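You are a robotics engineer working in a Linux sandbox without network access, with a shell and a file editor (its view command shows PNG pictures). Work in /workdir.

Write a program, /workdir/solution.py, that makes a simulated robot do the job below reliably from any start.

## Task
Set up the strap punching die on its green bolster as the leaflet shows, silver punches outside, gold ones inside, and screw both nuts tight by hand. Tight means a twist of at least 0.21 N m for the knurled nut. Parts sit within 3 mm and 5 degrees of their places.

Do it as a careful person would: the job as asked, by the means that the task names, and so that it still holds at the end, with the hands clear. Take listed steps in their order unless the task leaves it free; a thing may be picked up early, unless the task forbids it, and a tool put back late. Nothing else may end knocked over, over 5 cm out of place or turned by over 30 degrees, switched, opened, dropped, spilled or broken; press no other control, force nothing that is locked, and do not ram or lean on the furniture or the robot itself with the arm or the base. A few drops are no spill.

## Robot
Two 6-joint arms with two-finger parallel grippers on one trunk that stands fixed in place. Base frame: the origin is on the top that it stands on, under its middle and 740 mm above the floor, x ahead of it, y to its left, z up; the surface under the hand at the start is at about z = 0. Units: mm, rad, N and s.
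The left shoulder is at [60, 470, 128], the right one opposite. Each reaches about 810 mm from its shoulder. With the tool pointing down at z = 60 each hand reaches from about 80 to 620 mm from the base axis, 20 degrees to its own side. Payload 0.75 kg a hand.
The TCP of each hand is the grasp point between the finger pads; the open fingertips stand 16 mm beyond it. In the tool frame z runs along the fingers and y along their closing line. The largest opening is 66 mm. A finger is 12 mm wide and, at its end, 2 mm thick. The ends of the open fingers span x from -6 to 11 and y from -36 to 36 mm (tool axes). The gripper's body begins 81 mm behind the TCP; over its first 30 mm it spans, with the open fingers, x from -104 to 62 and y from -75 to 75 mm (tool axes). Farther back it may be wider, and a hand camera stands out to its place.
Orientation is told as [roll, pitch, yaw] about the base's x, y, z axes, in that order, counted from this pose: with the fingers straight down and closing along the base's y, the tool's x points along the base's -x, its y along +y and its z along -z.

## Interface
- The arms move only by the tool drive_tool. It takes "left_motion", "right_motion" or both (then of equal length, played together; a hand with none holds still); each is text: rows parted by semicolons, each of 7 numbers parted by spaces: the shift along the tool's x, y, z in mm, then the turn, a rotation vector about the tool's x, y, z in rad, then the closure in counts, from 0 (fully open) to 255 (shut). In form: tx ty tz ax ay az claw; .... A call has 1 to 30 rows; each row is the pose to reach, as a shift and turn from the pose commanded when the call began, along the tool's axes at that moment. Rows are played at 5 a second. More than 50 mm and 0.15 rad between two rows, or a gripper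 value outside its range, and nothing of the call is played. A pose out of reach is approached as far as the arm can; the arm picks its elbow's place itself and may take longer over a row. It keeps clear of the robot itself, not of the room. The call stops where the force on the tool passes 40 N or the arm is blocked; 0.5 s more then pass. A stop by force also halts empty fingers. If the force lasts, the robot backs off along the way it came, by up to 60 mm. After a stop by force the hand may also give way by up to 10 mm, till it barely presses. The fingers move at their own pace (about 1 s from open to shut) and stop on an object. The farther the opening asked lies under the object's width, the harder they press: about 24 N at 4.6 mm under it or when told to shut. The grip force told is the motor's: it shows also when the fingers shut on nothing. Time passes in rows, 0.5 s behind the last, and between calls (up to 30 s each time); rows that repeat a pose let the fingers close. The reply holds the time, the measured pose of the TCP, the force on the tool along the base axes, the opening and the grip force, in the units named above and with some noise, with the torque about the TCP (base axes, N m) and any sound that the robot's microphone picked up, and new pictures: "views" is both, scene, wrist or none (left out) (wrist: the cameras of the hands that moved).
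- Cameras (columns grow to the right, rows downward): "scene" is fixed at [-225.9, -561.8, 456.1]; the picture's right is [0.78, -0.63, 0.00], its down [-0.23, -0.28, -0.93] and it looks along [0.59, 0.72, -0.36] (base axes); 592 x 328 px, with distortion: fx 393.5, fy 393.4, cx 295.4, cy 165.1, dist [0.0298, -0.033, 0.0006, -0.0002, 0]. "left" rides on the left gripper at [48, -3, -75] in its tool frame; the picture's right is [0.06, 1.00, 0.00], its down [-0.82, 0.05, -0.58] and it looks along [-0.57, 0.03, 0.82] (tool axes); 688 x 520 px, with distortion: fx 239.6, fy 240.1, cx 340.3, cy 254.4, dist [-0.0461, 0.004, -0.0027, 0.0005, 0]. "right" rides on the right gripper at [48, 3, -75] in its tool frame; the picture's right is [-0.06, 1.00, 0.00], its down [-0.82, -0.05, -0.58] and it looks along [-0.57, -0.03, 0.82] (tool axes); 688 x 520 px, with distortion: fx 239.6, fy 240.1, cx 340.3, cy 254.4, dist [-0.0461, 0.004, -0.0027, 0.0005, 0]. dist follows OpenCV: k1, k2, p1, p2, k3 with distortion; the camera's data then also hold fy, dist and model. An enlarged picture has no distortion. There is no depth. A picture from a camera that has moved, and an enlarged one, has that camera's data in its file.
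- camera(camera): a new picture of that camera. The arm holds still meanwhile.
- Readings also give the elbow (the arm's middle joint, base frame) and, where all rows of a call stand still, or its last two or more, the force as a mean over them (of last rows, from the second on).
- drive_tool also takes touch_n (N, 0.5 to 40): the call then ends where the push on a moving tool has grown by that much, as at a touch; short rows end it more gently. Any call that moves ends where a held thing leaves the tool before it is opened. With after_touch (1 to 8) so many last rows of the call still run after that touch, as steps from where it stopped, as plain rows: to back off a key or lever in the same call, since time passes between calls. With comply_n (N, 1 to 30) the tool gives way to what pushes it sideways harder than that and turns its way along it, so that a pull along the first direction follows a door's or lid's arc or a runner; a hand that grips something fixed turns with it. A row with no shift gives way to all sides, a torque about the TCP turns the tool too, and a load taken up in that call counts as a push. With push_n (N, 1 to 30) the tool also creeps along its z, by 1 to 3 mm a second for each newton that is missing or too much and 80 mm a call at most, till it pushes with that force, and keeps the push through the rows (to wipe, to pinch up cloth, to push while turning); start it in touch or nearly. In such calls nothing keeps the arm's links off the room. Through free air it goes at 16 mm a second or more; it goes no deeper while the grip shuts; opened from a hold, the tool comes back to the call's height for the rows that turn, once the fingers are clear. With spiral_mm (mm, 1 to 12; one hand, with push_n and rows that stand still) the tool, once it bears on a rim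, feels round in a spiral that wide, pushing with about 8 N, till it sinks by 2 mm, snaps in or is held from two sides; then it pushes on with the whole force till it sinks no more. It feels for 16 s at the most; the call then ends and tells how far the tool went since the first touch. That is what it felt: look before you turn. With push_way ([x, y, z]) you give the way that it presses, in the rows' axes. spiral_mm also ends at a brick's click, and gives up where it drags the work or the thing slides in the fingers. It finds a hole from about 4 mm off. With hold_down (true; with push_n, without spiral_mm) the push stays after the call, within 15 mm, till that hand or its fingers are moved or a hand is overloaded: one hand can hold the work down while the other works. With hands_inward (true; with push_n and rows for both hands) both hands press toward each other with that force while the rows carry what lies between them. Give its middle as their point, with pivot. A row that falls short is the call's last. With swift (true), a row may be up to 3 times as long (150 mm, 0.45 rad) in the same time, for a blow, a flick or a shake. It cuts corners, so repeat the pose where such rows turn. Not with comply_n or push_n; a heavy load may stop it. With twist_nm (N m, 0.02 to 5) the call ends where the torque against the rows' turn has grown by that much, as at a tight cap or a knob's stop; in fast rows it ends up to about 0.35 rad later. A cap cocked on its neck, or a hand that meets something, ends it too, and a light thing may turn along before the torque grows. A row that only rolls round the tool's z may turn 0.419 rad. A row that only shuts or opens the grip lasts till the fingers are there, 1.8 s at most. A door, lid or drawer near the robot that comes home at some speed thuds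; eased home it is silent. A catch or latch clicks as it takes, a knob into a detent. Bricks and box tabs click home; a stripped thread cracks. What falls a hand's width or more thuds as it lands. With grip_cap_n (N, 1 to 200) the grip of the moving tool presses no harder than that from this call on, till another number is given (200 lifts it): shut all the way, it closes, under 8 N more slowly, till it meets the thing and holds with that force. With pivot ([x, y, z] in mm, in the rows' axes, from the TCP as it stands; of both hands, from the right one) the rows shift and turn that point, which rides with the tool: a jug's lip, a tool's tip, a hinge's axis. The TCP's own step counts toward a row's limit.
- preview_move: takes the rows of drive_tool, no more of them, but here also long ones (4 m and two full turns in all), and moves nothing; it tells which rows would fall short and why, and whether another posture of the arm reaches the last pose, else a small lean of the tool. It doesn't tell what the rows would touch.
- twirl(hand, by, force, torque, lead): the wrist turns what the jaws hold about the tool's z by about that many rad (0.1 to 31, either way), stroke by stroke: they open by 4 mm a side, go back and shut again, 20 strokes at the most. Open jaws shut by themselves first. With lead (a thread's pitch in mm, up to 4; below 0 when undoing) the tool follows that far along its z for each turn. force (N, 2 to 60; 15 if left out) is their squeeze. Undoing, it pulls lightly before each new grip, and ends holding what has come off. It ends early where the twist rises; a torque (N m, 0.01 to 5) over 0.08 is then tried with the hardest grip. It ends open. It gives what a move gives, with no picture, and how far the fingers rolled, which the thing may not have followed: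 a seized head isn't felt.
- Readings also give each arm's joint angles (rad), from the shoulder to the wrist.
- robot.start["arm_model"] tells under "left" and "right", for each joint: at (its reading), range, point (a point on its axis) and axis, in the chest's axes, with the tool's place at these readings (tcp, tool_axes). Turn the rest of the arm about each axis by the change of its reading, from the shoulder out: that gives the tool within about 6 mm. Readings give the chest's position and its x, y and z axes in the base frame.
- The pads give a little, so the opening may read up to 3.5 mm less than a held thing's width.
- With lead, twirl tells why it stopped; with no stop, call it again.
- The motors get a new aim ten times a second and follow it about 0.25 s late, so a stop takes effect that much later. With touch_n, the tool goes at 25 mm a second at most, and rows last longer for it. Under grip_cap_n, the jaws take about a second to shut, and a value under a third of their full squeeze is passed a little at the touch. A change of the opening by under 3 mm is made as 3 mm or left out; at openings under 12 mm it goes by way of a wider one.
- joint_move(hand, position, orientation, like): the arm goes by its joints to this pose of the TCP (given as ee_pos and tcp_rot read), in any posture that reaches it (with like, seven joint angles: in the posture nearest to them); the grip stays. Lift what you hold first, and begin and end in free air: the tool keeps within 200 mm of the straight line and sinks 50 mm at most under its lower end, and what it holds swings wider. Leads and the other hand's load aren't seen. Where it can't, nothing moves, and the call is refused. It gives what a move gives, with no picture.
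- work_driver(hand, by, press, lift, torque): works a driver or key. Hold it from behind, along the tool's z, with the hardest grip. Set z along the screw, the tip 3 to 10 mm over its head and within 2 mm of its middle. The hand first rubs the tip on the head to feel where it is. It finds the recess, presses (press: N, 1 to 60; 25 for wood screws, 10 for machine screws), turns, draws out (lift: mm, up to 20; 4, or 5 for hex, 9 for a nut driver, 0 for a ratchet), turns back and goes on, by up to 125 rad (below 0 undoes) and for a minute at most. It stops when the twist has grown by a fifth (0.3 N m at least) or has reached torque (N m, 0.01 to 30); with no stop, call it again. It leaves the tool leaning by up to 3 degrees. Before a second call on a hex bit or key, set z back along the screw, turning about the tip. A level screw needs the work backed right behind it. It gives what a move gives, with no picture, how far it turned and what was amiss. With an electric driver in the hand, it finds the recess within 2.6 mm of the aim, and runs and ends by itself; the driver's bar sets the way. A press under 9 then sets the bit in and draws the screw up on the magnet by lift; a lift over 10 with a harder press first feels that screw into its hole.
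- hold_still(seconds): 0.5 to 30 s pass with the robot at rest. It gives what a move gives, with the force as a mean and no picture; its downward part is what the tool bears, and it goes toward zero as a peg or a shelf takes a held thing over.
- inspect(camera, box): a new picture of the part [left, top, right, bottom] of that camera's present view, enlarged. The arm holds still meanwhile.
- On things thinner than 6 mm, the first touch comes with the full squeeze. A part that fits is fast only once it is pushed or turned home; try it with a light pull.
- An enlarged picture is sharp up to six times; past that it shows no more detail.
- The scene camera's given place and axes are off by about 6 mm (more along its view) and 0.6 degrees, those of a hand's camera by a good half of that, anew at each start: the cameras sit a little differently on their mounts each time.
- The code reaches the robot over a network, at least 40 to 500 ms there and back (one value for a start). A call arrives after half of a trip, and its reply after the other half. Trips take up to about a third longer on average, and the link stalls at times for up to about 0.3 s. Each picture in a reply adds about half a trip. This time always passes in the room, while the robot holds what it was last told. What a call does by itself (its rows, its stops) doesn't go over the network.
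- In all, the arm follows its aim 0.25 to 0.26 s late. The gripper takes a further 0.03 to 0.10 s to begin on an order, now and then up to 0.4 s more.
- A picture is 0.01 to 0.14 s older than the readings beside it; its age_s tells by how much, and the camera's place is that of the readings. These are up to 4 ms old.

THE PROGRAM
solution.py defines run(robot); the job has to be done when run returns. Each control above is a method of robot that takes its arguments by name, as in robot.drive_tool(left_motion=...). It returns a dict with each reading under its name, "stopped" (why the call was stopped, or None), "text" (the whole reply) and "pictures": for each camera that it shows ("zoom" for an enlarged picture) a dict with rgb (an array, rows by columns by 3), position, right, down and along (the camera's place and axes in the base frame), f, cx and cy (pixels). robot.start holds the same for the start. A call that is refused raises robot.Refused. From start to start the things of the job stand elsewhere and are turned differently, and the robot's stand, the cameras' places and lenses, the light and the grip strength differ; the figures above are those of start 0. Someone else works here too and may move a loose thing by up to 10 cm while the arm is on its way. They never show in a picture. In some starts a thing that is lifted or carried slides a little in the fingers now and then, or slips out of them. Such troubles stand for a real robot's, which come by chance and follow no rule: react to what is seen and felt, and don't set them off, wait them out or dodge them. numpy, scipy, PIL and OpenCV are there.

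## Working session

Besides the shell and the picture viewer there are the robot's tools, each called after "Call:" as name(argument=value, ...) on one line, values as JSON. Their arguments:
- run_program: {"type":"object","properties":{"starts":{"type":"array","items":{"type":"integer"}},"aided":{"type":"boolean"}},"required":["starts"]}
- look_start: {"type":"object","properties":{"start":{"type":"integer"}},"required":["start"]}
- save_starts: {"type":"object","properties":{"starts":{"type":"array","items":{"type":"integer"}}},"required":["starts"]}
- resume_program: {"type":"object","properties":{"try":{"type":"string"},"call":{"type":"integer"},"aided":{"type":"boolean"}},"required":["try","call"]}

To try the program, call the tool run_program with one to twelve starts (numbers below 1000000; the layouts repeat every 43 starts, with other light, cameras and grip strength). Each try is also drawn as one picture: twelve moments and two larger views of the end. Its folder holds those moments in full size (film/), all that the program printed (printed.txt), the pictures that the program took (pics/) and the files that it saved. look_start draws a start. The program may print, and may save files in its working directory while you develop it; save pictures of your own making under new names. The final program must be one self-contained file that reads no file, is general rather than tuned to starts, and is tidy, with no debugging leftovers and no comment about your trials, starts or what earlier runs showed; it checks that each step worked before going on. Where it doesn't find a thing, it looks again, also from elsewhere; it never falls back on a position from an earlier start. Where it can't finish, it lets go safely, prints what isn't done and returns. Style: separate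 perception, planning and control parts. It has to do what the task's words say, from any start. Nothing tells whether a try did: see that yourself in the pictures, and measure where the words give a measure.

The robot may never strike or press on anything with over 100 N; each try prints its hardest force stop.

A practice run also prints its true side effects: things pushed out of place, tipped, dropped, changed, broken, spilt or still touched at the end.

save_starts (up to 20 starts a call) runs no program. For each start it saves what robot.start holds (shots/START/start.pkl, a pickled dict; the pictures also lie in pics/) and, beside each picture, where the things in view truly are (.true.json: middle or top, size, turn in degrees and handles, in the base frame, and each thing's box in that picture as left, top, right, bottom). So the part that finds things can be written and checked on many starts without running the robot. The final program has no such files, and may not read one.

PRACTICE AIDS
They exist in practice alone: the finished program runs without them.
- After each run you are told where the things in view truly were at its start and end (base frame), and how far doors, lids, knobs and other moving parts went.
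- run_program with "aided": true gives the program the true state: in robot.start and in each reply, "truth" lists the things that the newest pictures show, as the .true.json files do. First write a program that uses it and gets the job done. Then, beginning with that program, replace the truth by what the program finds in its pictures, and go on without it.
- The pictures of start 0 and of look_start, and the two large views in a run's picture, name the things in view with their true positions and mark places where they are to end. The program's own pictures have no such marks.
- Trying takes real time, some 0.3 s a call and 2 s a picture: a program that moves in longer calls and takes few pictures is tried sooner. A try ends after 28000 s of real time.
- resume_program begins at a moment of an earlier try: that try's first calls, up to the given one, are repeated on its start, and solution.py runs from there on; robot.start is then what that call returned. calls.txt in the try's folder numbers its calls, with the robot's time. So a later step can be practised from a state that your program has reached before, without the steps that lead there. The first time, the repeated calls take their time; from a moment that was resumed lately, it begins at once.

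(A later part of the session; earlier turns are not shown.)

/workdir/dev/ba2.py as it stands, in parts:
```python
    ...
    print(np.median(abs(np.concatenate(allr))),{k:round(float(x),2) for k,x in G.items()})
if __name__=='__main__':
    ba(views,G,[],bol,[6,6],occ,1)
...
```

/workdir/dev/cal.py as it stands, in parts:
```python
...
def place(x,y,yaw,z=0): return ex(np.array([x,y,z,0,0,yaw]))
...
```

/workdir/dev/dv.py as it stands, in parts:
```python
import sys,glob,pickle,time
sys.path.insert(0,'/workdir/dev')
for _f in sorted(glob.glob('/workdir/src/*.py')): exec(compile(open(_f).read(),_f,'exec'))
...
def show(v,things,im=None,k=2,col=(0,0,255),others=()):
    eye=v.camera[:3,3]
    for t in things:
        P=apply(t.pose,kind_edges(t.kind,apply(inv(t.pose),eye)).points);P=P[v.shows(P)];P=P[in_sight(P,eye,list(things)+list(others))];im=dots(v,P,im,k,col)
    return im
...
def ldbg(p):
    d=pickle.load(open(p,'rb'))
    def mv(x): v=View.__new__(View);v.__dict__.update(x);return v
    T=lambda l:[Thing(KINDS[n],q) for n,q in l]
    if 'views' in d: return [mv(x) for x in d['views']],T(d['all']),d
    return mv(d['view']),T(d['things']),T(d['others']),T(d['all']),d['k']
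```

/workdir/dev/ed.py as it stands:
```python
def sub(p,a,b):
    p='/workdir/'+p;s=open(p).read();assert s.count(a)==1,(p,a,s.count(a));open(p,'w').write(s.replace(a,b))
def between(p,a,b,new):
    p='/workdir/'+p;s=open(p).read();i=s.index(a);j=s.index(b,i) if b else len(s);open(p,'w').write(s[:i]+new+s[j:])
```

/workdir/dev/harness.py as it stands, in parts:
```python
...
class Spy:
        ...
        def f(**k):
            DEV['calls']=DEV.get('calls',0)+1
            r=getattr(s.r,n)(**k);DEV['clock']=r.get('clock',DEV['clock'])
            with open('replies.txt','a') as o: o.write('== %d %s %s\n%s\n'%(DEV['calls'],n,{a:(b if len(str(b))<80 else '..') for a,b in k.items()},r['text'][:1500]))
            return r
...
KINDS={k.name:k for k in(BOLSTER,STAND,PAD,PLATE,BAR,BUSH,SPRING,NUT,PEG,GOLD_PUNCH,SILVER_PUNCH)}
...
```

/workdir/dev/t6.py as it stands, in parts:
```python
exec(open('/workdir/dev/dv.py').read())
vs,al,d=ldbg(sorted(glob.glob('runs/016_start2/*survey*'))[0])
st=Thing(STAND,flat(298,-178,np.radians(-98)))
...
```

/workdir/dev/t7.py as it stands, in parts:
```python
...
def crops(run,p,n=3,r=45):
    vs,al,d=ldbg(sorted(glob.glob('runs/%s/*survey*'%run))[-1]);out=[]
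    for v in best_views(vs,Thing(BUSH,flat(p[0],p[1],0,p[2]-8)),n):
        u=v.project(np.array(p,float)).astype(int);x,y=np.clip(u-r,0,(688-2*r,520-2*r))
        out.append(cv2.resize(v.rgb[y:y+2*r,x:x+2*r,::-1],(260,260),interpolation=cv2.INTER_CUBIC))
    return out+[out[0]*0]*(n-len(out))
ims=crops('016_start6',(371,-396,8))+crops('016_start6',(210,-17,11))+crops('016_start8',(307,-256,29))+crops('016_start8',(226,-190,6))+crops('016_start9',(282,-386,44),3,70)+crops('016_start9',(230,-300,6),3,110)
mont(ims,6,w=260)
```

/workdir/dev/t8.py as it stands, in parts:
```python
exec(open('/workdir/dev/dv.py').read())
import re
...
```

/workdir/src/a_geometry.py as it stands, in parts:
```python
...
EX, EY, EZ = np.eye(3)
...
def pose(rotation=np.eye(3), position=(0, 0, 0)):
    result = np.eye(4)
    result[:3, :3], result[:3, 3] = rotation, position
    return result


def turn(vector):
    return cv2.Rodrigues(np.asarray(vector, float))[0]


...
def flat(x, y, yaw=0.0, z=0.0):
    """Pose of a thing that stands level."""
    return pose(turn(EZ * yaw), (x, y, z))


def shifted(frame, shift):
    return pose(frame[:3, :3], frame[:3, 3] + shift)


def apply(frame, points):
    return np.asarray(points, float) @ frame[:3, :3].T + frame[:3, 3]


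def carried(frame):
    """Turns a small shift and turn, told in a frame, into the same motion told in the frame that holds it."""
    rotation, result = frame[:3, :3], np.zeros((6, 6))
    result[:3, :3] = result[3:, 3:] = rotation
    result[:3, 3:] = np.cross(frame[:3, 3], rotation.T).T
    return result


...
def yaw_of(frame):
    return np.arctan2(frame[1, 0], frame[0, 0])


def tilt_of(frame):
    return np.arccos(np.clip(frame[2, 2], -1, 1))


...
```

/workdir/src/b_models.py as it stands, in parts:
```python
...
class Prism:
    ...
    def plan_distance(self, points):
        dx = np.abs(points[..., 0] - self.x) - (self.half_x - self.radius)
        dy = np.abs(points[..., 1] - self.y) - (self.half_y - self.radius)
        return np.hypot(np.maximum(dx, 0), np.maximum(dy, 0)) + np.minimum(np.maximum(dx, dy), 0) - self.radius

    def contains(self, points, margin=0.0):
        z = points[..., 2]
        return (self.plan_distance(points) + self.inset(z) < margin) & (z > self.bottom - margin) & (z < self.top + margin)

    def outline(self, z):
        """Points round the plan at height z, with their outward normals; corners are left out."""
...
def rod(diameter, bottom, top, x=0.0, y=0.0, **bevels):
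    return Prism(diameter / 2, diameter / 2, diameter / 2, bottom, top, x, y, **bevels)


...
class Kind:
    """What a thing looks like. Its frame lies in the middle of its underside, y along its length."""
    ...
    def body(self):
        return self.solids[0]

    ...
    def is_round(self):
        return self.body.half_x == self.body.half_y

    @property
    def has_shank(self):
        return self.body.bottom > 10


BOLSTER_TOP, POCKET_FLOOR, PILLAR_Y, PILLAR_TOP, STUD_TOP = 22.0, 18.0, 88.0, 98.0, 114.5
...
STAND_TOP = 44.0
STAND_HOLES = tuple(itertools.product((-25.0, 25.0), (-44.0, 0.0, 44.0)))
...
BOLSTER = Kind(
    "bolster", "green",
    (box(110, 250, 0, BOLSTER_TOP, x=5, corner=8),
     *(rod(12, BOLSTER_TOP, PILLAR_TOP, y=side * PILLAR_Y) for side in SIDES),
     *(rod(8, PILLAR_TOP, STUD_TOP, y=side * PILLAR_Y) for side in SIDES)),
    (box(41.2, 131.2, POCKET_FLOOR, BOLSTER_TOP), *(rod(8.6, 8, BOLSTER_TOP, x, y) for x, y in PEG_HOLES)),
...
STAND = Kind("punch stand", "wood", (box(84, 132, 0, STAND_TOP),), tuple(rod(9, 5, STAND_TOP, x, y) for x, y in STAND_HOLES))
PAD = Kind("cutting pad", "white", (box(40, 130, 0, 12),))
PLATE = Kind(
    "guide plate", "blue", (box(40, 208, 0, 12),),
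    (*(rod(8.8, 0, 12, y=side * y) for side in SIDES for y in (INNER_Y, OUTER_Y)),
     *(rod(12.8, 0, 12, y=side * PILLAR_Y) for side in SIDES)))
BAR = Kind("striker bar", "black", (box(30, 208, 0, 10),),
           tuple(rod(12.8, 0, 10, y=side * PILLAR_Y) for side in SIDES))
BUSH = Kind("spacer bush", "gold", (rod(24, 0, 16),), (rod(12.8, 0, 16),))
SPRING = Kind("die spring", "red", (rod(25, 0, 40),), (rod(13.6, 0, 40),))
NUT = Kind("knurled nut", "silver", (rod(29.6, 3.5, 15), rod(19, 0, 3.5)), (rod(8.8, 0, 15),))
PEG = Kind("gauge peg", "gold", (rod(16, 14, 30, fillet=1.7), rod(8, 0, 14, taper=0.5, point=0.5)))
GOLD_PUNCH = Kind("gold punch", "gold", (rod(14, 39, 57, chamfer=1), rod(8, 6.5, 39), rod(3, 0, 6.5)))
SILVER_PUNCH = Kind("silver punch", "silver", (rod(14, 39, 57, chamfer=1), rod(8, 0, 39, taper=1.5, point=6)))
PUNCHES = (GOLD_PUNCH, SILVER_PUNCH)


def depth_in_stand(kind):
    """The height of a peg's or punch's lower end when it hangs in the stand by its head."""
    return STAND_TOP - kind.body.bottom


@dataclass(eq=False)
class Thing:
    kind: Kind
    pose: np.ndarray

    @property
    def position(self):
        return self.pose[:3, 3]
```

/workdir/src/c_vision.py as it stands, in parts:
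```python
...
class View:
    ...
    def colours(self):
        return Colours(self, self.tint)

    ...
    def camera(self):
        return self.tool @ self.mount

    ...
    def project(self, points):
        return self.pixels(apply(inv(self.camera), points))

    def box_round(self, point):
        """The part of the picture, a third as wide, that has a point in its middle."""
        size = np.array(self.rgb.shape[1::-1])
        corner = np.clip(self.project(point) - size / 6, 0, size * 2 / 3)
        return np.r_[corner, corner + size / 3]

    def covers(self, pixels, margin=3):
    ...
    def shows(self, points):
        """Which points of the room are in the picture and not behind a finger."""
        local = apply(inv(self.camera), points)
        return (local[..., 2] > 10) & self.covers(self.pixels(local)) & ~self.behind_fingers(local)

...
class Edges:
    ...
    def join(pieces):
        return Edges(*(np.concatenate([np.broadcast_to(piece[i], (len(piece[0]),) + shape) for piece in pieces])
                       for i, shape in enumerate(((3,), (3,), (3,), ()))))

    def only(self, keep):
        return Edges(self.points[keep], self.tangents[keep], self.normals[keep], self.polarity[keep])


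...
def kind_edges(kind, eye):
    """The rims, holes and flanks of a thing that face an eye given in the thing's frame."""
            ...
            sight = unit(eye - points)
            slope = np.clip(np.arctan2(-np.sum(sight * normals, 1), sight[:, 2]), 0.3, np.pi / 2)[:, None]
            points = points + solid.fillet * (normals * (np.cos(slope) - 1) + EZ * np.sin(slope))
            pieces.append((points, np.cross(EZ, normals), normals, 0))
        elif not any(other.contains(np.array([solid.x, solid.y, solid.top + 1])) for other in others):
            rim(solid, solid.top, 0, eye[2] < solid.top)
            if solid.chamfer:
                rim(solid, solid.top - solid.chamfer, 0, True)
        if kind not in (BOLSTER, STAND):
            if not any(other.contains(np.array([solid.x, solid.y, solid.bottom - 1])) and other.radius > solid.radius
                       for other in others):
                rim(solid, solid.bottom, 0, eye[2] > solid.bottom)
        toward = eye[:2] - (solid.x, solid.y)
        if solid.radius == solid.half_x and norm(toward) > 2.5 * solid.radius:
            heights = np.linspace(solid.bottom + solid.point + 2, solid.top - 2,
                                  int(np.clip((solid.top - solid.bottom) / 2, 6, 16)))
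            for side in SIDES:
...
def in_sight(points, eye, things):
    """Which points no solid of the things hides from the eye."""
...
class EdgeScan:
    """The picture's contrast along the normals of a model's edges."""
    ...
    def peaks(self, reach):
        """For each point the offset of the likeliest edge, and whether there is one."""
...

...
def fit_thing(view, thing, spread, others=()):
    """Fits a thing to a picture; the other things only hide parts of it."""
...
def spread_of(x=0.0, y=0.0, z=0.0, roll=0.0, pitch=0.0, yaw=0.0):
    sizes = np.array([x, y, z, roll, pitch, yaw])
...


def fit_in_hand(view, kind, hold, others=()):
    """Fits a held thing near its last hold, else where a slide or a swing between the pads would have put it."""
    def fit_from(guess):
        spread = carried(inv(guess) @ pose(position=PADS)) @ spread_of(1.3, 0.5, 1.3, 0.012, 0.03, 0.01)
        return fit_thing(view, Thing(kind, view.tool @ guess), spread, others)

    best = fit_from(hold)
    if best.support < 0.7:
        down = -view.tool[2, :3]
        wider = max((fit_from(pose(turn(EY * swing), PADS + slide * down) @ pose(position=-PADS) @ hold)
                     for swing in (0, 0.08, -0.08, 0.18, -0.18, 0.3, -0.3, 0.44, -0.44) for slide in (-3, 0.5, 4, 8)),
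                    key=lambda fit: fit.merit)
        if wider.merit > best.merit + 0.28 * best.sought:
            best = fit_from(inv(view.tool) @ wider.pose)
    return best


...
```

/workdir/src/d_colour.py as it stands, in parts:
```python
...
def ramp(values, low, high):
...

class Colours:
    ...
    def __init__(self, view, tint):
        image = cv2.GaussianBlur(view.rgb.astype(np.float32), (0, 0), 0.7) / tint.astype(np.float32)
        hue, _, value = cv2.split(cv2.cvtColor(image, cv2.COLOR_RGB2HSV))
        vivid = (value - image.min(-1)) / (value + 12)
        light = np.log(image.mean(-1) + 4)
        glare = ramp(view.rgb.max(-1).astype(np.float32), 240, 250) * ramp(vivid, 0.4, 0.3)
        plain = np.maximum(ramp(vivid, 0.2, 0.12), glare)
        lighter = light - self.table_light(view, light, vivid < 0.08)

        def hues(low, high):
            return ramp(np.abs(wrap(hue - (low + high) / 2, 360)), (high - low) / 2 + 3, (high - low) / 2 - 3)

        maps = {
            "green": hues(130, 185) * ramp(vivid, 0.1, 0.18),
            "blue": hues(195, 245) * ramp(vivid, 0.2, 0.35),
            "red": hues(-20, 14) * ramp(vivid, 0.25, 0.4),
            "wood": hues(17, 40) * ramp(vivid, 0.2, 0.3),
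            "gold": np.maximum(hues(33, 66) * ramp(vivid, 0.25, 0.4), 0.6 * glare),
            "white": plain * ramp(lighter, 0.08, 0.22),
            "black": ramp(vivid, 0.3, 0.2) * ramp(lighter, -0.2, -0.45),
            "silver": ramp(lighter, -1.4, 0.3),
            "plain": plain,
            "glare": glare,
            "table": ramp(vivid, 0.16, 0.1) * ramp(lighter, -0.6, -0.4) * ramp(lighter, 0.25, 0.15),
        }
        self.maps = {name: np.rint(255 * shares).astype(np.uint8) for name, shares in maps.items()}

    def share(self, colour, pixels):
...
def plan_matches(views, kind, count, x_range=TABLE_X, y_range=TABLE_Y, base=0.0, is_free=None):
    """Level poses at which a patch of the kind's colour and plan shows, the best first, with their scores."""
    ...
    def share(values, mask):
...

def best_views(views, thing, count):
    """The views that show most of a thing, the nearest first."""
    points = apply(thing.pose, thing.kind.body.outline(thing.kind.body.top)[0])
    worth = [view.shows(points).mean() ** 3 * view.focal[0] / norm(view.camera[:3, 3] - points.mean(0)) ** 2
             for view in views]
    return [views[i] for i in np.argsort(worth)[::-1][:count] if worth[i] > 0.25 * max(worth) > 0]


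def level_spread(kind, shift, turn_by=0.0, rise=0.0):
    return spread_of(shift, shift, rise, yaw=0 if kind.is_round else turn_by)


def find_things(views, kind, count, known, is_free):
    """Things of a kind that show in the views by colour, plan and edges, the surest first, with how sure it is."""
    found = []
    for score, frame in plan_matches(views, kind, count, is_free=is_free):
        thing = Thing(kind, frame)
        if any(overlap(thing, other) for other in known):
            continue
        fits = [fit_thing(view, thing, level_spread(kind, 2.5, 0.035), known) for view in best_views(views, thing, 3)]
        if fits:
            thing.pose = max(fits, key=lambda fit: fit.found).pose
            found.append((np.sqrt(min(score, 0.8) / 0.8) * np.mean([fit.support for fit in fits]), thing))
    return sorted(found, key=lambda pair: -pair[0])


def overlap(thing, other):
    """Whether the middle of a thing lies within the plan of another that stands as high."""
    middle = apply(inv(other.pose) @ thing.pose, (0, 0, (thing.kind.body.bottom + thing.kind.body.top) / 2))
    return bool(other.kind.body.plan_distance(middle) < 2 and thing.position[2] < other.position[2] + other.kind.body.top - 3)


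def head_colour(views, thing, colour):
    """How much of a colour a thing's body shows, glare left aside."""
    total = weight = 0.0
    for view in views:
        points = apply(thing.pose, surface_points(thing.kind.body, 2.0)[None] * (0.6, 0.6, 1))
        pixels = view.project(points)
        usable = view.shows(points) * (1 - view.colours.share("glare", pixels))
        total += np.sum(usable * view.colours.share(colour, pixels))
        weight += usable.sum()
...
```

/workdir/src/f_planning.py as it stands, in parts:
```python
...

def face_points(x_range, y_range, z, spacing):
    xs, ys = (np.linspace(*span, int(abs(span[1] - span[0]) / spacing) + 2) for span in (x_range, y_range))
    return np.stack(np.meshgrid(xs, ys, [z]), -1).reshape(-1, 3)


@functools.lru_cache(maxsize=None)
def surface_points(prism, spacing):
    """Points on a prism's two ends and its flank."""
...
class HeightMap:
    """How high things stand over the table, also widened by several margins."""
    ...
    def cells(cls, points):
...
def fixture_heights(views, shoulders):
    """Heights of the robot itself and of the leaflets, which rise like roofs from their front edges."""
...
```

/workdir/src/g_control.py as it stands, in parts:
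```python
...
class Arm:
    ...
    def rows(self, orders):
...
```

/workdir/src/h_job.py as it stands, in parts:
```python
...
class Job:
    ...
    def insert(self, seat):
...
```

```bash
cd /workdir && cat > dev/e6.py <<'E'
import sys;sys.path.insert(0,'/workdir/dev')
from ed import *
sub('src/b_models.py','''        return self.body.half_x == self.body.half_y

''','''        return self.body.half_x == self.body.half_y

    @property
    def middle(self):
        return EZ * (self.body.bottom + self.body.top) / 2

''')
sub('src/b_models.py','SILVER_PUNCH = Kind("silver punch", "silver"','SILVER_PUNCH = Kind("silver punch", "steel"')
sub('src/b_models.py','NUT = Kind("knurled nut", "silver"','NUT = Kind("knurled nut", "light"')
sub('src/b_models.py','''PUNCHES = (GOLD_PUNCH, SILVER_PUNCH)
''','''PUNCHES = (GOLD_PUNCH, SILVER_PUNCH)
EMPTY_HOLE = Kind("empty hole", "black", (), (rod(9, 5, STAND_TOP),))
''')
between('src/b_models.py','@dataclass(eq=False)\nclass Thing',None,'''@dataclass(eq=False)
class Thing:
    kind: Kind
    pose: np.ndarray

    @property
    def position(self):
        return self.pose[:3, 3]

    @property
    def middle(self):
        return apply(self.pose, self.kind.middle)


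def face_points(x_range, y_range, z, spacing):
    xs, ys = (np.linspace(*span, int(abs(span[1] - span[0]) / spacing) + 2) for span in (x_range, y_range))
    return np.stack(np.meshgrid(xs, ys, [z]), -1).reshape(-1, 3)


@functools.lru_cache(maxsize=None)
def surface_points(prism, spacing):
    """Points on a prism's two ends and its flank."""
    plan = face_points((prism.x - prism.half_x, prism.x + prism.half_x),
                       (prism.y - prism.half_y, prism.y + prism.half_y), 0, spacing)
    ends = plan[prism.plan_distance(plan) < 0.3]
    heights = np.linspace(prism.bottom, prism.top, int((prism.top - prism.bottom) / spacing) + 2)
    return np.vstack([ends + EZ * prism.bottom, ends + EZ * prism.top, *(prism.outline(z)[0] for z in heights)])


def thing_points(thing, spacing):
    return apply(thing.pose, np.vstack([surface_points(solid, spacing) for solid in thing.kind.solids]))


def is_upright(frame):
    return tilt_of(frame) < 0.6


def is_on_side(frame):
    return abs(frame[2, 2]) < 0.6


def tipped(kind, angle):
    """The pose of a part that lies tipped by an angle, over the spot under its middle."""
    thing = Thing(kind, pose(turn(EX * angle)))
    return shifted(thing.pose, -np.r_[thing.middle[:2], thing_points(thing, 4.0)[:, 2].min()])


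def side_poses(kind, step):
    """A round part on its side, pointing every way; a punch's head outweighs its shank too little to lift it."""
    side = tipped(kind, 0.09 * (kind in PUNCHES) - np.pi / 2)
    return [flat(0, 0, yaw) @ side for yaw in np.arange(0, np.pi * (1 + (len(kind.solids) > 1)) - 0.01, step)]


def resting_poses(kind):
    """The ways a part may lie on a level top after a fall; a long one may have its ends on other things."""
    if not kind.is_round:
        return [pose(turn(EX * (one - other) / 2 / kind.body.half_y), EZ * (one + other) / 2)
                for one, other in itertools.product((0, 12, 24), repeat=2)]
    return [np.eye(4)] + [tipped(kind, np.pi)] * (len(kind.solids) > 1) + side_poses(kind, np.pi / 8)
''')
between('src/f_planning.py','def face_points','@functools.lru_cache(maxsize=None)\ndef gripper_points','')
sub('src/c_vision.py','if kind not in (BOLSTER, STAND):','if kind.name not in (BOLSTER.name, STAND.name):')
sub('src/c_vision.py','''    def box_round(self, point):
        """The part of the picture, a third as wide, that has a point in its middle."""
        size = np.array(self.rgb.shape[1::-1])
        corner = np.clip(self.project(point) - size / 6, 0, size * 2 / 3)
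        return np.r_[corner, corner + size / 3]
''','''    def box_round(self, point, share=1 / 3):
        """A part of the picture that has a point in its middle."""
        size = np.array(self.rgb.shape[1::-1])
        corner = np.clip(self.project(point) - size * share / 2, 0, size * (1 - share))
        return np.r_[corner, corner + size * share]
''')
sub('src/c_vision.py','''def fit_in_hand(''','''def level_spread(thing, shift, turn_by=0.0, rise=0.0, tilt=0.0):
    """The spread of a thing that may have slid and turned on the top that it lies on."""
    turn_by *= is_on_side(thing.pose) or not thing.kind.is_round
    level = flat(*thing.middle[:2], yaw_of(thing.pose), thing.middle[2])
    return carried(inv(thing.pose) @ level) @ spread_of(shift, shift, rise, tilt, 0, turn_by)


def fit_in_hand(''')
sub('src/d_colour.py','''            "silver": ramp(lighter, -1.4, 0.3),
''','''            "light": ramp(lighter, -1.4, 0.3),
            "steel": plain * ramp(sparkle, 0.025, 0.1),
''')
sub('src/d_colour.py','''
        def hues(low, high):''','''        sparkle = cv2.GaussianBlur(np.abs(light - cv2.GaussianBlur(light, (0, 0), 3)), (0, 0), 2)

        def hues(low, high):''')
between('src/d_colour.py','def best_views(',None,'''def best_views(views, thing, count):
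    """The views that show most of a thing, the nearest first."""
    points = apply(thing.pose, thing.kind.body.outline(thing.kind.body.top)[0])
    worth = [view.shows(points).mean() ** 3 * view.focal[0] / norm(view.camera[:3, 3] - points.mean(0)) ** 2
             for view in views]
    return [views[i] for i in np.argsort(worth)[::-1][:count] if worth[i] > 0.25 * max(worth) > 0]


def find_things(views, kind, count, known, is_free):
    """Upright things of a kind that show on the table by colour, plan and edges, the surest first."""
    found = []
    for score, frame in plan_matches(views, kind, count + 5, is_free=is_free):
        thing = Thing(kind, frame)
        if any(overlap(thing, other) for other in known):
            continue
        fits = [fit_thing(view, thing, level_spread(thing, 2.5, 0.035), known) for view in best_views(views, thing, 3)]
        if fits:
            thing.pose = max(fits, key=lambda fit: fit.found).pose
            found.append((np.sqrt(min(score, 0.8) / 0.8) * np.mean([fit.support for fit in fits]), thing))
    found.sort(key=lambda pair: -pair[0])
    trace("found", kind=kind.name, scores=[(round(float(score), 2), *map(int, thing.position[:2])) for score, thing in found[:count + 2]])
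    return [thing for score, thing in found[:count] if score > (0.3 if kind is NUT else 0.45)]


def overlap(thing, other):
    """Whether the middle of a thing lies within another."""
    return bool(other.kind.body.contains(apply(inv(other.pose), thing.middle), 2))


def body_colour(views, thing, colour):
    """How much of a colour a thing's body shows, glare left aside."""
    total = weight = 0.0
    for view in views:
        points = apply(thing.pose, surface_points(thing.kind.body, 2.0)[None] * (0.6, 0.6, 1))
        pixels = view.project(points)
        usable = view.shows(points) * (1 - view.colours.share("glare", pixels))
        total += np.sum(usable * view.colours.share(colour, pixels))
        weight += usable.sum()
    return total / (weight + 1e-6)


def colour_match(views, thing):
    """From 0 to 1; bare steel mirrors what is round it and only has to be not gold."""
    if thing.kind in (SILVER_PUNCH, NUT):
        return ramp(body_colour(views, thing, "gold"), 0.6, 0.2)
    return ramp(body_colour(views, thing, thing.kind.colour), 0.2, 0.6)


def stand_contents(views, stand, kinds):
    """Deals the wanted pegs and punches to the stand's holes by the colour and shape of the heads that show."""
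    def support(near, thing):
        return sum(fit_thing(view, thing, level_spread(stand, 1.5), [stand]).support for view in near) / 4

    things, scores = [], []
    for x, y in STAND_HOLES:
        options = {kind: Thing(kind, stand.pose @ flat(x, y, 0, depth_in_stand(kind))) for kind in (PEG, *PUNCHES)}
        near = best_views(views, options[GOLD_PUNCH], 4)
        shapes = {kind: support(near, thing) for kind, thing in options.items()}
        empty = support(near, Thing(EMPTY_HOLE, stand.pose @ flat(x, y)))
        trace("slot", empty=empty, shapes=np.array(list(shapes.values())), gold=colour_match(near, options[GOLD_PUNCH]), at=options[PEG].position)
        if empty < max(shapes.values()) + 0.15:
            things.append([options[kind] for kind in kinds])
            scores.append([shapes[kind] + colour_match(near, options[kind]) for kind in kinds])
    dealt = linear_sum_assignment(np.reshape(scores, (len(things), len(kinds))), maximize=True)
    return [things[hole][column] for hole, column in zip(*dealt)]


def take_inventory(views, wanted, known, is_free):
    """Finds the stand with what hangs in it, and the wanted parts that stand upright on the table."""
    found = [Thing(STAND, block.pose) for block in find_things(views, replace(STAND, holes=()), 1, known, is_free)]
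    if found:
        found += stand_contents(views, found[0], [kind for kind in wanted if kind.has_shank])
    for kind in (PLATE, PAD, BAR, SPRING, BUSH, NUT):
        if kind in wanted:
            found += find_things(views, kind, wanted.count(kind), known + found, is_free)
    return found


def stray_places(views, kind, known, is_free):
    """Spots on the table or on top of other things where a patch of a part's size and colour shows."""
    if not kind.is_round:
        return [frame for _, frame in plan_matches(views, kind, 4, is_free=is_free)]
    height = tipped(kind, np.pi / 2)[2, 3]
    on_side = Kind(kind.name, "steel" if kind is NUT else kind.colour, (rod(2 * kind.body.radius, height - 5, height + 5),))
    tops = [thing for thing in known if not thing.kind.is_round]

    def over(thing, points):
        return thing.kind.body.plan_distance(apply(inv(thing.pose), points)) < 0

    def on_table(points):
        return is_free(points) & ~np.any([over(top, points) for top in tops], 0)

    matches = []
    for shape in (kind, on_side):
        matches += plan_matches(views, shape, 8, is_free=on_table)
        for top in tops:
            corners = thing_points(top, 10.0)
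            matches += plan_matches(views, shape, 6 if top.kind is STAND else 2, *zip(corners.min(0)[:2], corners.max(0)[:2]),
                                    top.position[2] + top.kind.body.top, functools.partial(over, top))
    places = []
    for _, frame in sorted(matches, key=lambda match: -match[0]):
        if all(norm(frame[:3, 3] - place[:3, 3]) > 6 for place in places):
            places.append(frame)
    return places


def best_guess(views, kind, guesses, others):
    """The part in the guessed pose that fits the views best, and how sure that is, from 0 to 1."""
    near = best_views(views, Thing(kind, guesses[0]), 3)
    if not near:
        return 0.0, None

    def fitted(guess):
        thing = Thing(kind, guess)
        spread = level_spread(thing, 3, 0.15) if kind.is_round else level_spread(thing, 4, 0.04, 4, 0.04)
        return fit_thing(near[0], thing, spread, others)

    trials = []
    for first in sorted(map(fitted, guesses), key=lambda fit: -fit.merit)[:4]:
        thing = Thing(kind, first.pose)
        fits = [first] + [fit_thing(view, thing, level_spread(thing, 1.2, 0.03, 1), others) for view in near[1:]]
        trials.append((sum(fit.merit for fit in fits), np.mean([fit.support for fit in fits]), thing))
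    _, support, thing = max(trials, key=lambda trial: trial[0])
    return support * (0.4 + 0.6 * colour_match(near, thing)), thing
''')
E
python3 dev/e6.py && cat > dev/t9.py <<'E'
exec(open('/workdir/dev/dv.py').read())
def load(run,i=-1):
    vs,al,d=ldbg(sorted(glob.glob('runs/%s/*survey*'%run))[i]);fx=fixture_heights(vs,[np.array([60,470,128.]),np.array([60,-470,128.])])
    return vs,al,lambda p:fx[HeightMap.cells(p)]<20
LOG=[]
def trace(tag,**k): LOG.append((tag,k))
if __name__=='__main__':
  for run,i in [('016_start2',0),('016_start6',-1),('016_start8',-1),('016_start9',-1),('015_start7',-1),('015_start1',-1),('015_start3',0),('015_start4',0),('015_start0',0)]:
    vs,al,free=load(run,i);LOG.clear()
    st=[Thing(STAND,b.pose) for b in find_things(vs,replace(STAND,holes=()),1,al[:1],free)]
    c=stand_contents(vs,st[0],[PEG,PEG,*PUNCHES,*PUNCHES])
    print(run,LOG[0][1]['scores'][:2],' '.join('%.2f/%s/%.1f'%(k['empty'],k['shapes'].round(1),k['gold']) for t,k in LOG[1:]),[t.kind.name[:3] for t in c])
E
python3 dev/t9.py
```

```text
016_start2 [(0.96, 298, -178), (0.47, 346, -580)] 0.56/[0.5 0.8 0.8]/0.0 0.48/[1.  0.4 0.4]/1.0 0.41/[0.6 0.8 0.8]/1.0 0.44/[1.  0.4 0.4]/1.0 0.46/[0.5 0.8 0.8]/1.0 0.39/[0.5 0.8 0.8]/0.0 ['sil', 'gau', 'gol', 'gau', 'gol', 'sil']
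016_start6 [(0.93, 387, -315), (0.42, 276, -598)] 0.51/[0.5 0.8 0.8]/0.0 0.77/[0.2 0.3 0.3]/0.0 0.52/[0.3 0.7 0.7]/1.0 0.50/[0.9 0.6 0.6]/1.0 0.46/[0.4 0.7 0.7]/1.0 0.49/[0.4 0.8 0.8]/0.0 ['sil', 'gol', 'gau', 'gol', 'sil']
016_start8 [(0.94, 334, -373), (0.45, 269, -602)] 0.45/[0.3 0.6 0.6]/0.0 0.24/[0.5 0.3 0.3]/1.0 0.75/[0.3 0.2 0.2]/0.0 0.45/[0.7 0.4 0.4]/1.0 0.71/[0.5 0.8 0.8]/1.0 1.00/[0.3 0.4 0.4]/0.0 ['sil', 'gau', 'gau', 'gol']
016_start9 [(0.94, 281, -390), (0.46, 272, -600)] 0.40/[0.3 0.2 0.2]/0.0 0.74/[0.4 0.4 0.4]/0.0 0.75/[0.3 0.3 0.3]/0.0 0.38/[0.7 0.4 0.4]/1.0 0.42/[0.3 0.6 0.6]/1.0 0.75/[0.3 0.3 0.3]/0.0 ['sil', 'gau', 'gol']
015_start7 [(1.0, 331, -248), (0.38, 272, -493)] 0.75/[0.3 0.2 0.2]/0.0 0.75/[0.2 0.2 0.2]/0.0 1.00/[0.3 0.3 0.3]/0.0 1.00/[0.3 0.2 0.2]/0.0 0.99/[0.3 0.3 0.3]/0.0 1.00/[0.3 0.3 0.3]/0.0 []
015_start1 [(0.96, 442, -253), (0.43, 275, -494)] 0.48/[0.5 0.8 0.8]/0.0 1.00/[0.4 0.3 0.3]/0.0 0.45/[0.4 0.8 0.8]/1.0 1.00/[0.5 0.4 0.4]/0.0 0.56/[0.6 0.8 0.8]/1.0 0.54/[0.6 0.8 0.8]/0.0 ['sil', 'gol', 'gol', 'sil']
015_start3 [(0.87, 267, -271), (0.42, 274, -534)] 0.42/[0.5 0.8 0.8]/0.0 0.62/[0.9 0.5 0.5]/1.0 0.57/[0.4 0.8 0.8]/1.0 0.60/[0.9 0.5 0.5]/1.0 0.59/[0.5 0.7 0.7]/1.0 0.56/[0.5 0.7 0.7]/0.0 ['sil', 'gau', 'gol', 'gau', 'gol', 'sil']
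015_start4 [(0.97, 296, -220), (0.47, 269, -427)] 0.51/[0.6 0.8 0.8]/0.0 0.50/[0.9 0.5 0.5]/1.0 0.33/[0.5 0.8 0.8]/1.0 0.51/[0.9 0.6 0.6]/1.0 0.49/[0.4 0.8 0.8]/1.0 0.46/[0.5 0.7 0.7]/0.0 ['sil', 'gau', 'gol', 'gau', 'gol', 'sil']
015_start0 [(0.97, 414, -172), (0.51, 268, -392)] 0.64/[0.4 0.7 0.7]/0.0 0.50/[0.9 0.5 0.5]/1.0 0.53/[0.5 0.8 0.8]/1.0 0.59/[0.9 0.6 0.6]/1.0 0.57/[0.4 0.8 0.8]/1.0 0.54/[0.5 0.8 0.8]/0.0 ['sil', 'gau', 'gol', 'gau', 'gol', 'sil']
```

```bash
cd /workdir && python3 - <<'E'
import sys;sys.path.insert(0,'/workdir/dev')
from ed import *
sub('src/d_colour.py','if empty < max(shapes.values()) + 0.15:','if max(shapes.values()) > max(empty - 0.15, 0.4):')
sub('src/d_colour.py','(0.3 if kind is NUT else 0.45)','(0.3 if kind is NUT else 0.53)')
E
cat > dev/t10.py <<'E'
exec(open('/workdir/dev/t9.py').read().split("if __name__")[0])
CASES={'016_start9':(SILVER_PUNCH,PEG,GOLD_PUNCH,NUT,BUSH),'016_start8':(SILVER_PUNCH,GOLD_PUNCH,BUSH),'016_start6':(PEG,BUSH),'015_start7':(SPRING,BAR)}
for run in sys.argv[1:]:
    vs,al,free=load(run);inv_=take_inventory(vs,[PAD,PLATE,BAR,PEG,PEG,*PUNCHES,*PUNCHES,BUSH,BUSH,SPRING,SPRING,NUT,NUT],al[:1],free)
    for kind in CASES[run]:
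        t0=time.time();known=al[:1]+[t for t in inv_ if t.kind is not kind]
        P=stray_places(vs,kind,known,free);t1=time.time()
        R=[(*best_guess(vs,kind,[p@r for r in resting_poses(kind)],known),i) for i,p in enumerate(P)]
        R.sort(key=lambda r:-r[0])
        print(run,kind.name,len(P),'%.0f+%.0fs'%(t1-t0,time.time()-t1),' | '.join('#%d %.2f %s t%d'%(i,s,t.middle.round().astype(int),np.degrees(tilt_of(t.pose))) for s,t,i in R[:5] if t))
E
(python3 dev/t10.py 016_start9 015_start7 > /tmp/a.txt 2>&1 &  python3 dev/t10.py 016_start8 016_start6 > /tmp/b.txt 2>&1; wait); cat /tmp/a.txt /tmp/b.txt
```

```text
016_start9 silver punch 39 2+50s #1 0.82 [ 275 -264   48] t0 | #20 0.77 [ 280 -159   30] t84 | #18 0.63 [ 219 -173    8] t84 | #32 0.62 [318  -3  30] t84 | #3 0.62 [ 281 -420   52] t84
016_start9 gauge peg 17 2+17s #0 0.75 [ 253 -412   52] t90 | #5 0.61 [447 -40   8] t90 | #8 0.61 [294 191   8] t90 | #9 0.56 [290 190   8] t90 | #15 0.54 [ 110 -248    8] t180
016_start9 gold punch 22 2+28s #4 0.65 [  99 -213    8] t84 | #9 0.64 [ 100 -213    8] t84 | #8 0.62 [455 -36   8] t84 | #0 0.58 [ 253 -412   52] t84 | #3 0.58 [ 299 -437   52] t84
016_start9 knurled nut 24 4+15s #1 0.83 [  72 -204    9] t0 | #0 0.76 [ 171 -247    6] t180 | #7 0.69 [ 547 -389   15] t90 | #11 0.59 [ 566 -390   15] t90 | #9 0.59 [ 566 -586   15] t90
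016_start9 spacer bush 11 2+6s #1 0.96 [455 -39   8] t0 | #0 0.94 [295 187   8] t0 | #5 0.60 [  99 -213   12] t90 | #3 0.57 [ 247 -409   56] t90 | #2 0.50 [ 297 -434   56] t90
015_start7 die spring 11 1+2s #5 0.59 [231 303  13] t90 | #0 0.56 [231 303  13] t90 | #4 0.53 [ 238 -425   13] t90 | #3 0.52 [ 280 -426   13] t90 | #7 0.50 [235 308  13] t90
015_start7 striker bar 4 1+1s #0 0.82 [ 442 -128    4] t0 | #2 0.22 [ 269 -563   11] t7 | #3 0.21 [443  -8   8] t4 | #1 0.17 [ 440 -248    4] t0
016_start8 silver punch 32 2+38s #3 0.80 [ 306 -260   48] t0 | #24 0.74 [ 279 -159   30] t84 | #28 0.74 [316 -13  31] t180 | #15 0.69 [236 189   8] t84 | #18 0.66 [276 -70  30] t84
016_start8 gold punch 28 2+44s #4 0.72 [ 217 -176    8] t84 | #9 0.71 [ 216 -176    8] t84 | #10 0.54 [ 348 -428   52] t84 | #2 0.53 [ 312 -366   52] t84 | #1 0.48 [ 341 -423   52] t84
016_start8 spacer bush 12 3+8s #1 0.99 [ 174 -143    8] t0 | #0 0.91 [183 -54  12] t90 | #4 0.62 [ 214 -176   12] t90 | #2 0.51 [ 310 -368   56] t90 | #3 0.47 [ 346 -420   52] t0
016_start6 gauge peg 12 1+9s #1 0.60 [ 435 -328   52] t180 | #0 0.56 [ 369 -392    8] t90 | #6 0.54 [256  48  22] t0 | #2 0.51 [208 -18   8] t90 | #5 0.46 [ 405 -298   52] t90
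016_start6 spacer bush 9 1+5s #1 0.98 [256  44   8] t0 | #0 0.87 [212 -18  12] t90 | #3 0.46 [ 368 -390   12] t90 | #6 0.44 [ 406 -300   56] t90 | #2 0.40 [ 433 -326   56] t90
```

```bash
cd /workdir && cat > dev/t11.py <<'E'
exec(open('/workdir/dev/t9.py').read().split("if __name__")[0])
CASES={'016_start9':(SILVER_PUNCH,PEG,GOLD_PUNCH,NUT),'016_start8':(SILVER_PUNCH,GOLD_PUNCH),'016_start6':(PEG,),'015_start7':(SPRING,)}
out=[]
for run in sys.argv[2:]:
    vs,al,free=load(run);inv_=take_inventory(vs,[PAD,PLATE,BAR,PEG,PEG,*PUNCHES,*PUNCHES,BUSH,BUSH,SPRING,SPRING,NUT,NUT],al[:1],free)
    for kind in CASES[run]:
        known=al[:1]+[t for t in inv_ if t.kind is not kind]
        P=stray_places(vs,kind,known,free)
        R=[(*best_guess(vs,kind,[p@r for r in resting_poses(kind)],known),i) for i,p in enumerate(P)]
        out.append((run,kind.name,[(s,t.pose,i) for s,t,i in R if t],[(t.kind.name,t.pose) for t in known]))
pickle.dump(out,open(sys.argv[1],'wb'))
E
(python3 dev/t11.py /tmp/a.pkl 016_start9 015_start7 &  python3 dev/t11.py /tmp/b.pkl 016_start8 016_start6; wait)
cat > dev/t12.py <<'E'
exec(open('/workdir/dev/t9.py').read().split("if __name__")[0])
def clar(v,t,others):
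    eye=v.camera[:3,3];e=kind_edges(t.kind,apply(inv(t.pose),eye));e=e.only(v.shows(apply(t.pose,e.points)));e=e.only(in_sight(apply(t.pose,e.points),eye,[t,*others]))
    if len(e.points)<8: return 0,0
    sc=EdgeScan(v,inv(v.camera)@t.pose,e,1.5);o,f=sc.peaks(1.5);c=sc.contrast[:,abs(sc.offsets)<.8].max(1)
    hit=f&(abs(o)<.8)
    return np.mean(hit*c/(c+8)),np.mean(hit*(c>7))
for run,kn,R,known in pickle.load(open('/tmp/a.pkl','rb'))+pickle.load(open('/tmp/b.pkl','rb')):
    vs,al,free=load(run);v0=load(run,0)[0][:12];kind=KINDS[kn];known=[Thing(KINDS[n],p) for n,p in known];rows=[]
    for s,p,i in R:
        t=Thing(kind,p)
        def ev(vs):
            near=best_views(vs,t,3);F=[fit_thing(v,t,level_spread(t,1.2,.03,1),known) for v in near]
            return np.mean([clar(v,Thing(kind,f.pose),known) for v,f in zip(near,F)],0),np.mean([f.support for f in F])
        (a,b),su=ev(vs);(a0,b0),su0=ev(v0);rows.append((a,b,s,su,su0,a0,t.middle.round().astype(int),int(np.degrees(tilt_of(p)))))
    rows.sort(key=lambda r:-r[0]*r[2]/r[3]);print(run,kn)
    for r in rows[:6]: print('   soft %.2f hard %.2f score %.2f sup %.2f | before sup %.2f soft %.2f'%r[:6],*r[6:])
E
python3 dev/t12.py
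```

```text
016_start9 silver punch
   soft 0.59 hard 0.72 score 0.77 sup 0.77 | before sup 0.68 soft 0.52 [ 280 -159   30] 84
   soft 0.55 hard 0.73 score 0.82 sup 0.82 | before sup 0.35 soft 0.10 [ 275 -264   48] 0
   soft 0.49 hard 0.60 score 0.60 sup 0.70 | before sup 0.66 soft 0.46 [276 -69  30] 84
   soft 0.41 hard 0.51 score 0.61 sup 0.61 | before sup 0.39 soft 0.15 [ 295 -410   52] 84
   soft 0.40 hard 0.40 score 0.60 sup 0.61 | before sup 0.53 soft 0.34 [ 216 -137    8] 84
   soft 0.38 hard 0.41 score 0.62 sup 0.60 | before sup 0.43 soft 0.19 [ 281 -420   52] 84
016_start9 gauge peg
   soft 0.59 hard 0.75 score 0.75 sup 0.77 | before sup 0.47 soft 0.24 [ 253 -412   52] 90
   soft 0.37 hard 0.44 score 0.51 sup 0.51 | before sup 0.51 soft 0.29 [ 299 -439   52] 90
   soft 0.38 hard 0.55 score 0.56 sup 0.61 | before sup 0.40 soft 0.14 [290 190   8] 90
   soft 0.35 hard 0.41 score 0.53 sup 0.53 | before sup 0.47 soft 0.32 [459 -38   8] 180
   soft 0.36 hard 0.39 score 0.54 sup 0.57 | before sup 0.31 soft 0.08 [ 110 -248    8] 180
   soft 0.33 hard 0.33 score 0.61 sup 0.61 | before sup 0.45 soft 0.25 [447 -40   8] 90
016_start9 gold punch
   soft 0.52 hard 0.65 score 0.65 sup 0.66 | before sup 0.33 soft 0.10 [  99 -213    8] 84
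   soft 0.51 hard 0.64 score 0.64 sup 0.65 | before sup 0.32 soft 0.10 [ 100 -213    8] 84
   soft 0.35 hard 0.36 score 0.58 sup 0.55 | before sup 0.45 soft 0.20 [ 253 -412   52] 84
   soft 0.29 hard 0.28 score 0.62 sup 0.55 | before sup 0.54 soft 0.32 [455 -36   8] 84
   soft 0.32 hard 0.36 score 0.55 sup 0.55 | before sup 0.37 soft 0.15 [ 101 -215    8] 84
   soft 0.32 hard 0.41 score 0.52 sup 0.53 | before sup 0.38 soft 0.18 [ 305 -398   52] 84
016_start9 knurled nut
   soft 0.70 hard 0.82 score 0.83 sup 0.83 | before sup 0.75 soft 0.65 [  72 -204    9] 0
   soft 0.59 hard 0.69 score 0.76 sup 0.75 | before sup 0.36 soft 0.10 [ 171 -247    6] 180
   soft 0.49 hard 0.58 score 0.69 sup 0.70 | before sup 0.75 soft 0.52 [ 547 -389   15] 90
   soft 0.45 hard 0.52 score 0.59 sup 0.60 | before sup 0.63 soft 0.48 [ 566 -390   15] 90
   soft 0.33 hard 0.37 score 0.58 sup 0.56 | before sup 0.52 soft 0.29 [275 -77  37] 90
   soft 0.31 hard 0.29 score 0.55 sup 0.56 | before sup 0.42 soft 0.20 [ 258 -433   59] 90
015_start7 die spring
   soft 0.46 hard 0.57 score 0.59 sup 0.56 | before sup 0.09 soft 0.05 [231 303  13] 90
   soft 0.47 hard 0.58 score 0.56 sup 0.58 | before sup 0.09 soft 0.04 [231 303  13] 90
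   soft 0.36 hard 0.46 score 0.50 sup 0.51 | before sup 0.13 soft 0.06 [235 308  13] 90
   soft 0.33 hard 0.41 score 0.53 sup 0.53 | before sup 0.47 soft 0.30 [ 238 -425   13] 90
   soft 0.45 hard 0.57 score 0.42 sup 0.62 | before sup 0.10 soft 0.04 [312  79  34] 90
   soft 0.31 hard 0.35 score 0.52 sup 0.53 | before sup 0.51 soft 0.31 [ 280 -426   13] 90
016_start8 silver punch
   soft 0.58 hard 0.75 score 0.80 sup 0.80 | before sup 0.26 soft 0.08 [ 306 -260   48] 0
   soft 0.59 hard 0.66 score 0.69 sup 0.70 | before sup 0.65 soft 0.57 [236 189   8] 84
   soft 0.56 hard 0.70 score 0.74 sup 0.73 | before sup 0.70 soft 0.53 [ 279 -159   30] 84
   soft 0.50 hard 0.61 score 0.66 sup 0.66 | before sup 0.63 soft 0.46 [276 -70  30] 84
   soft 0.37 hard 0.44 score 0.56 sup 0.57 | before sup 0.55 soft 0.35 [267 -80  30] 84
   soft 0.36 hard 0.38 score 0.47 sup 0.48 | before sup 0.44 soft 0.37 [229 209  20] 84
016_start8 gold punch
   soft 0.57 hard 0.72 score 0.71 sup 0.71 | before sup 0.18 soft 0.05 [ 216 -176    8] 84
   soft 0.57 hard 0.72 score 0.72 sup 0.72 | before sup 0.15 soft 0.05 [ 217 -176    8] 84
   soft 0.34 hard 0.38 score 0.54 sup 0.52 | before sup 0.48 soft 0.28 [ 348 -428   52] 84
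   soft 0.31 hard 0.35 score 0.46 sup 0.46 | before sup 0.26 soft 0.16 [ 172 -142    8] 84
   soft 0.34 hard 0.37 score 0.48 sup 0.52 | before sup 0.41 soft 0.29 [ 341 -423   52] 84
   soft 0.30 hard 0.30 score 0.53 sup 0.51 | before sup 0.42 soft 0.26 [ 312 -366   52] 84
016_start6 gauge peg
   soft 0.46 hard 0.58 score 0.60 sup 0.60 | before sup 0.24 soft 0.12 [ 435 -328   52] 180
   soft 0.47 hard 0.57 score 0.54 sup 0.57 | before sup 0.60 soft 0.50 [256  48  22] 0
   soft 0.42 hard 0.49 score 0.56 sup 0.55 | before sup 0.31 soft 0.17 [ 369 -392    8] 90
   soft 0.33 hard 0.39 score 0.51 sup 0.52 | before sup 0.08 soft 0.02 [208 -18   8] 90
   soft 0.38 hard 0.54 score 0.43 sup 0.57 | before sup 0.41 soft 0.29 [265  50   8] 90
   soft 0.26 hard 0.32 score 0.46 sup 0.46 | before sup 0.39 soft 0.16 [ 405 -298   52] 90
```

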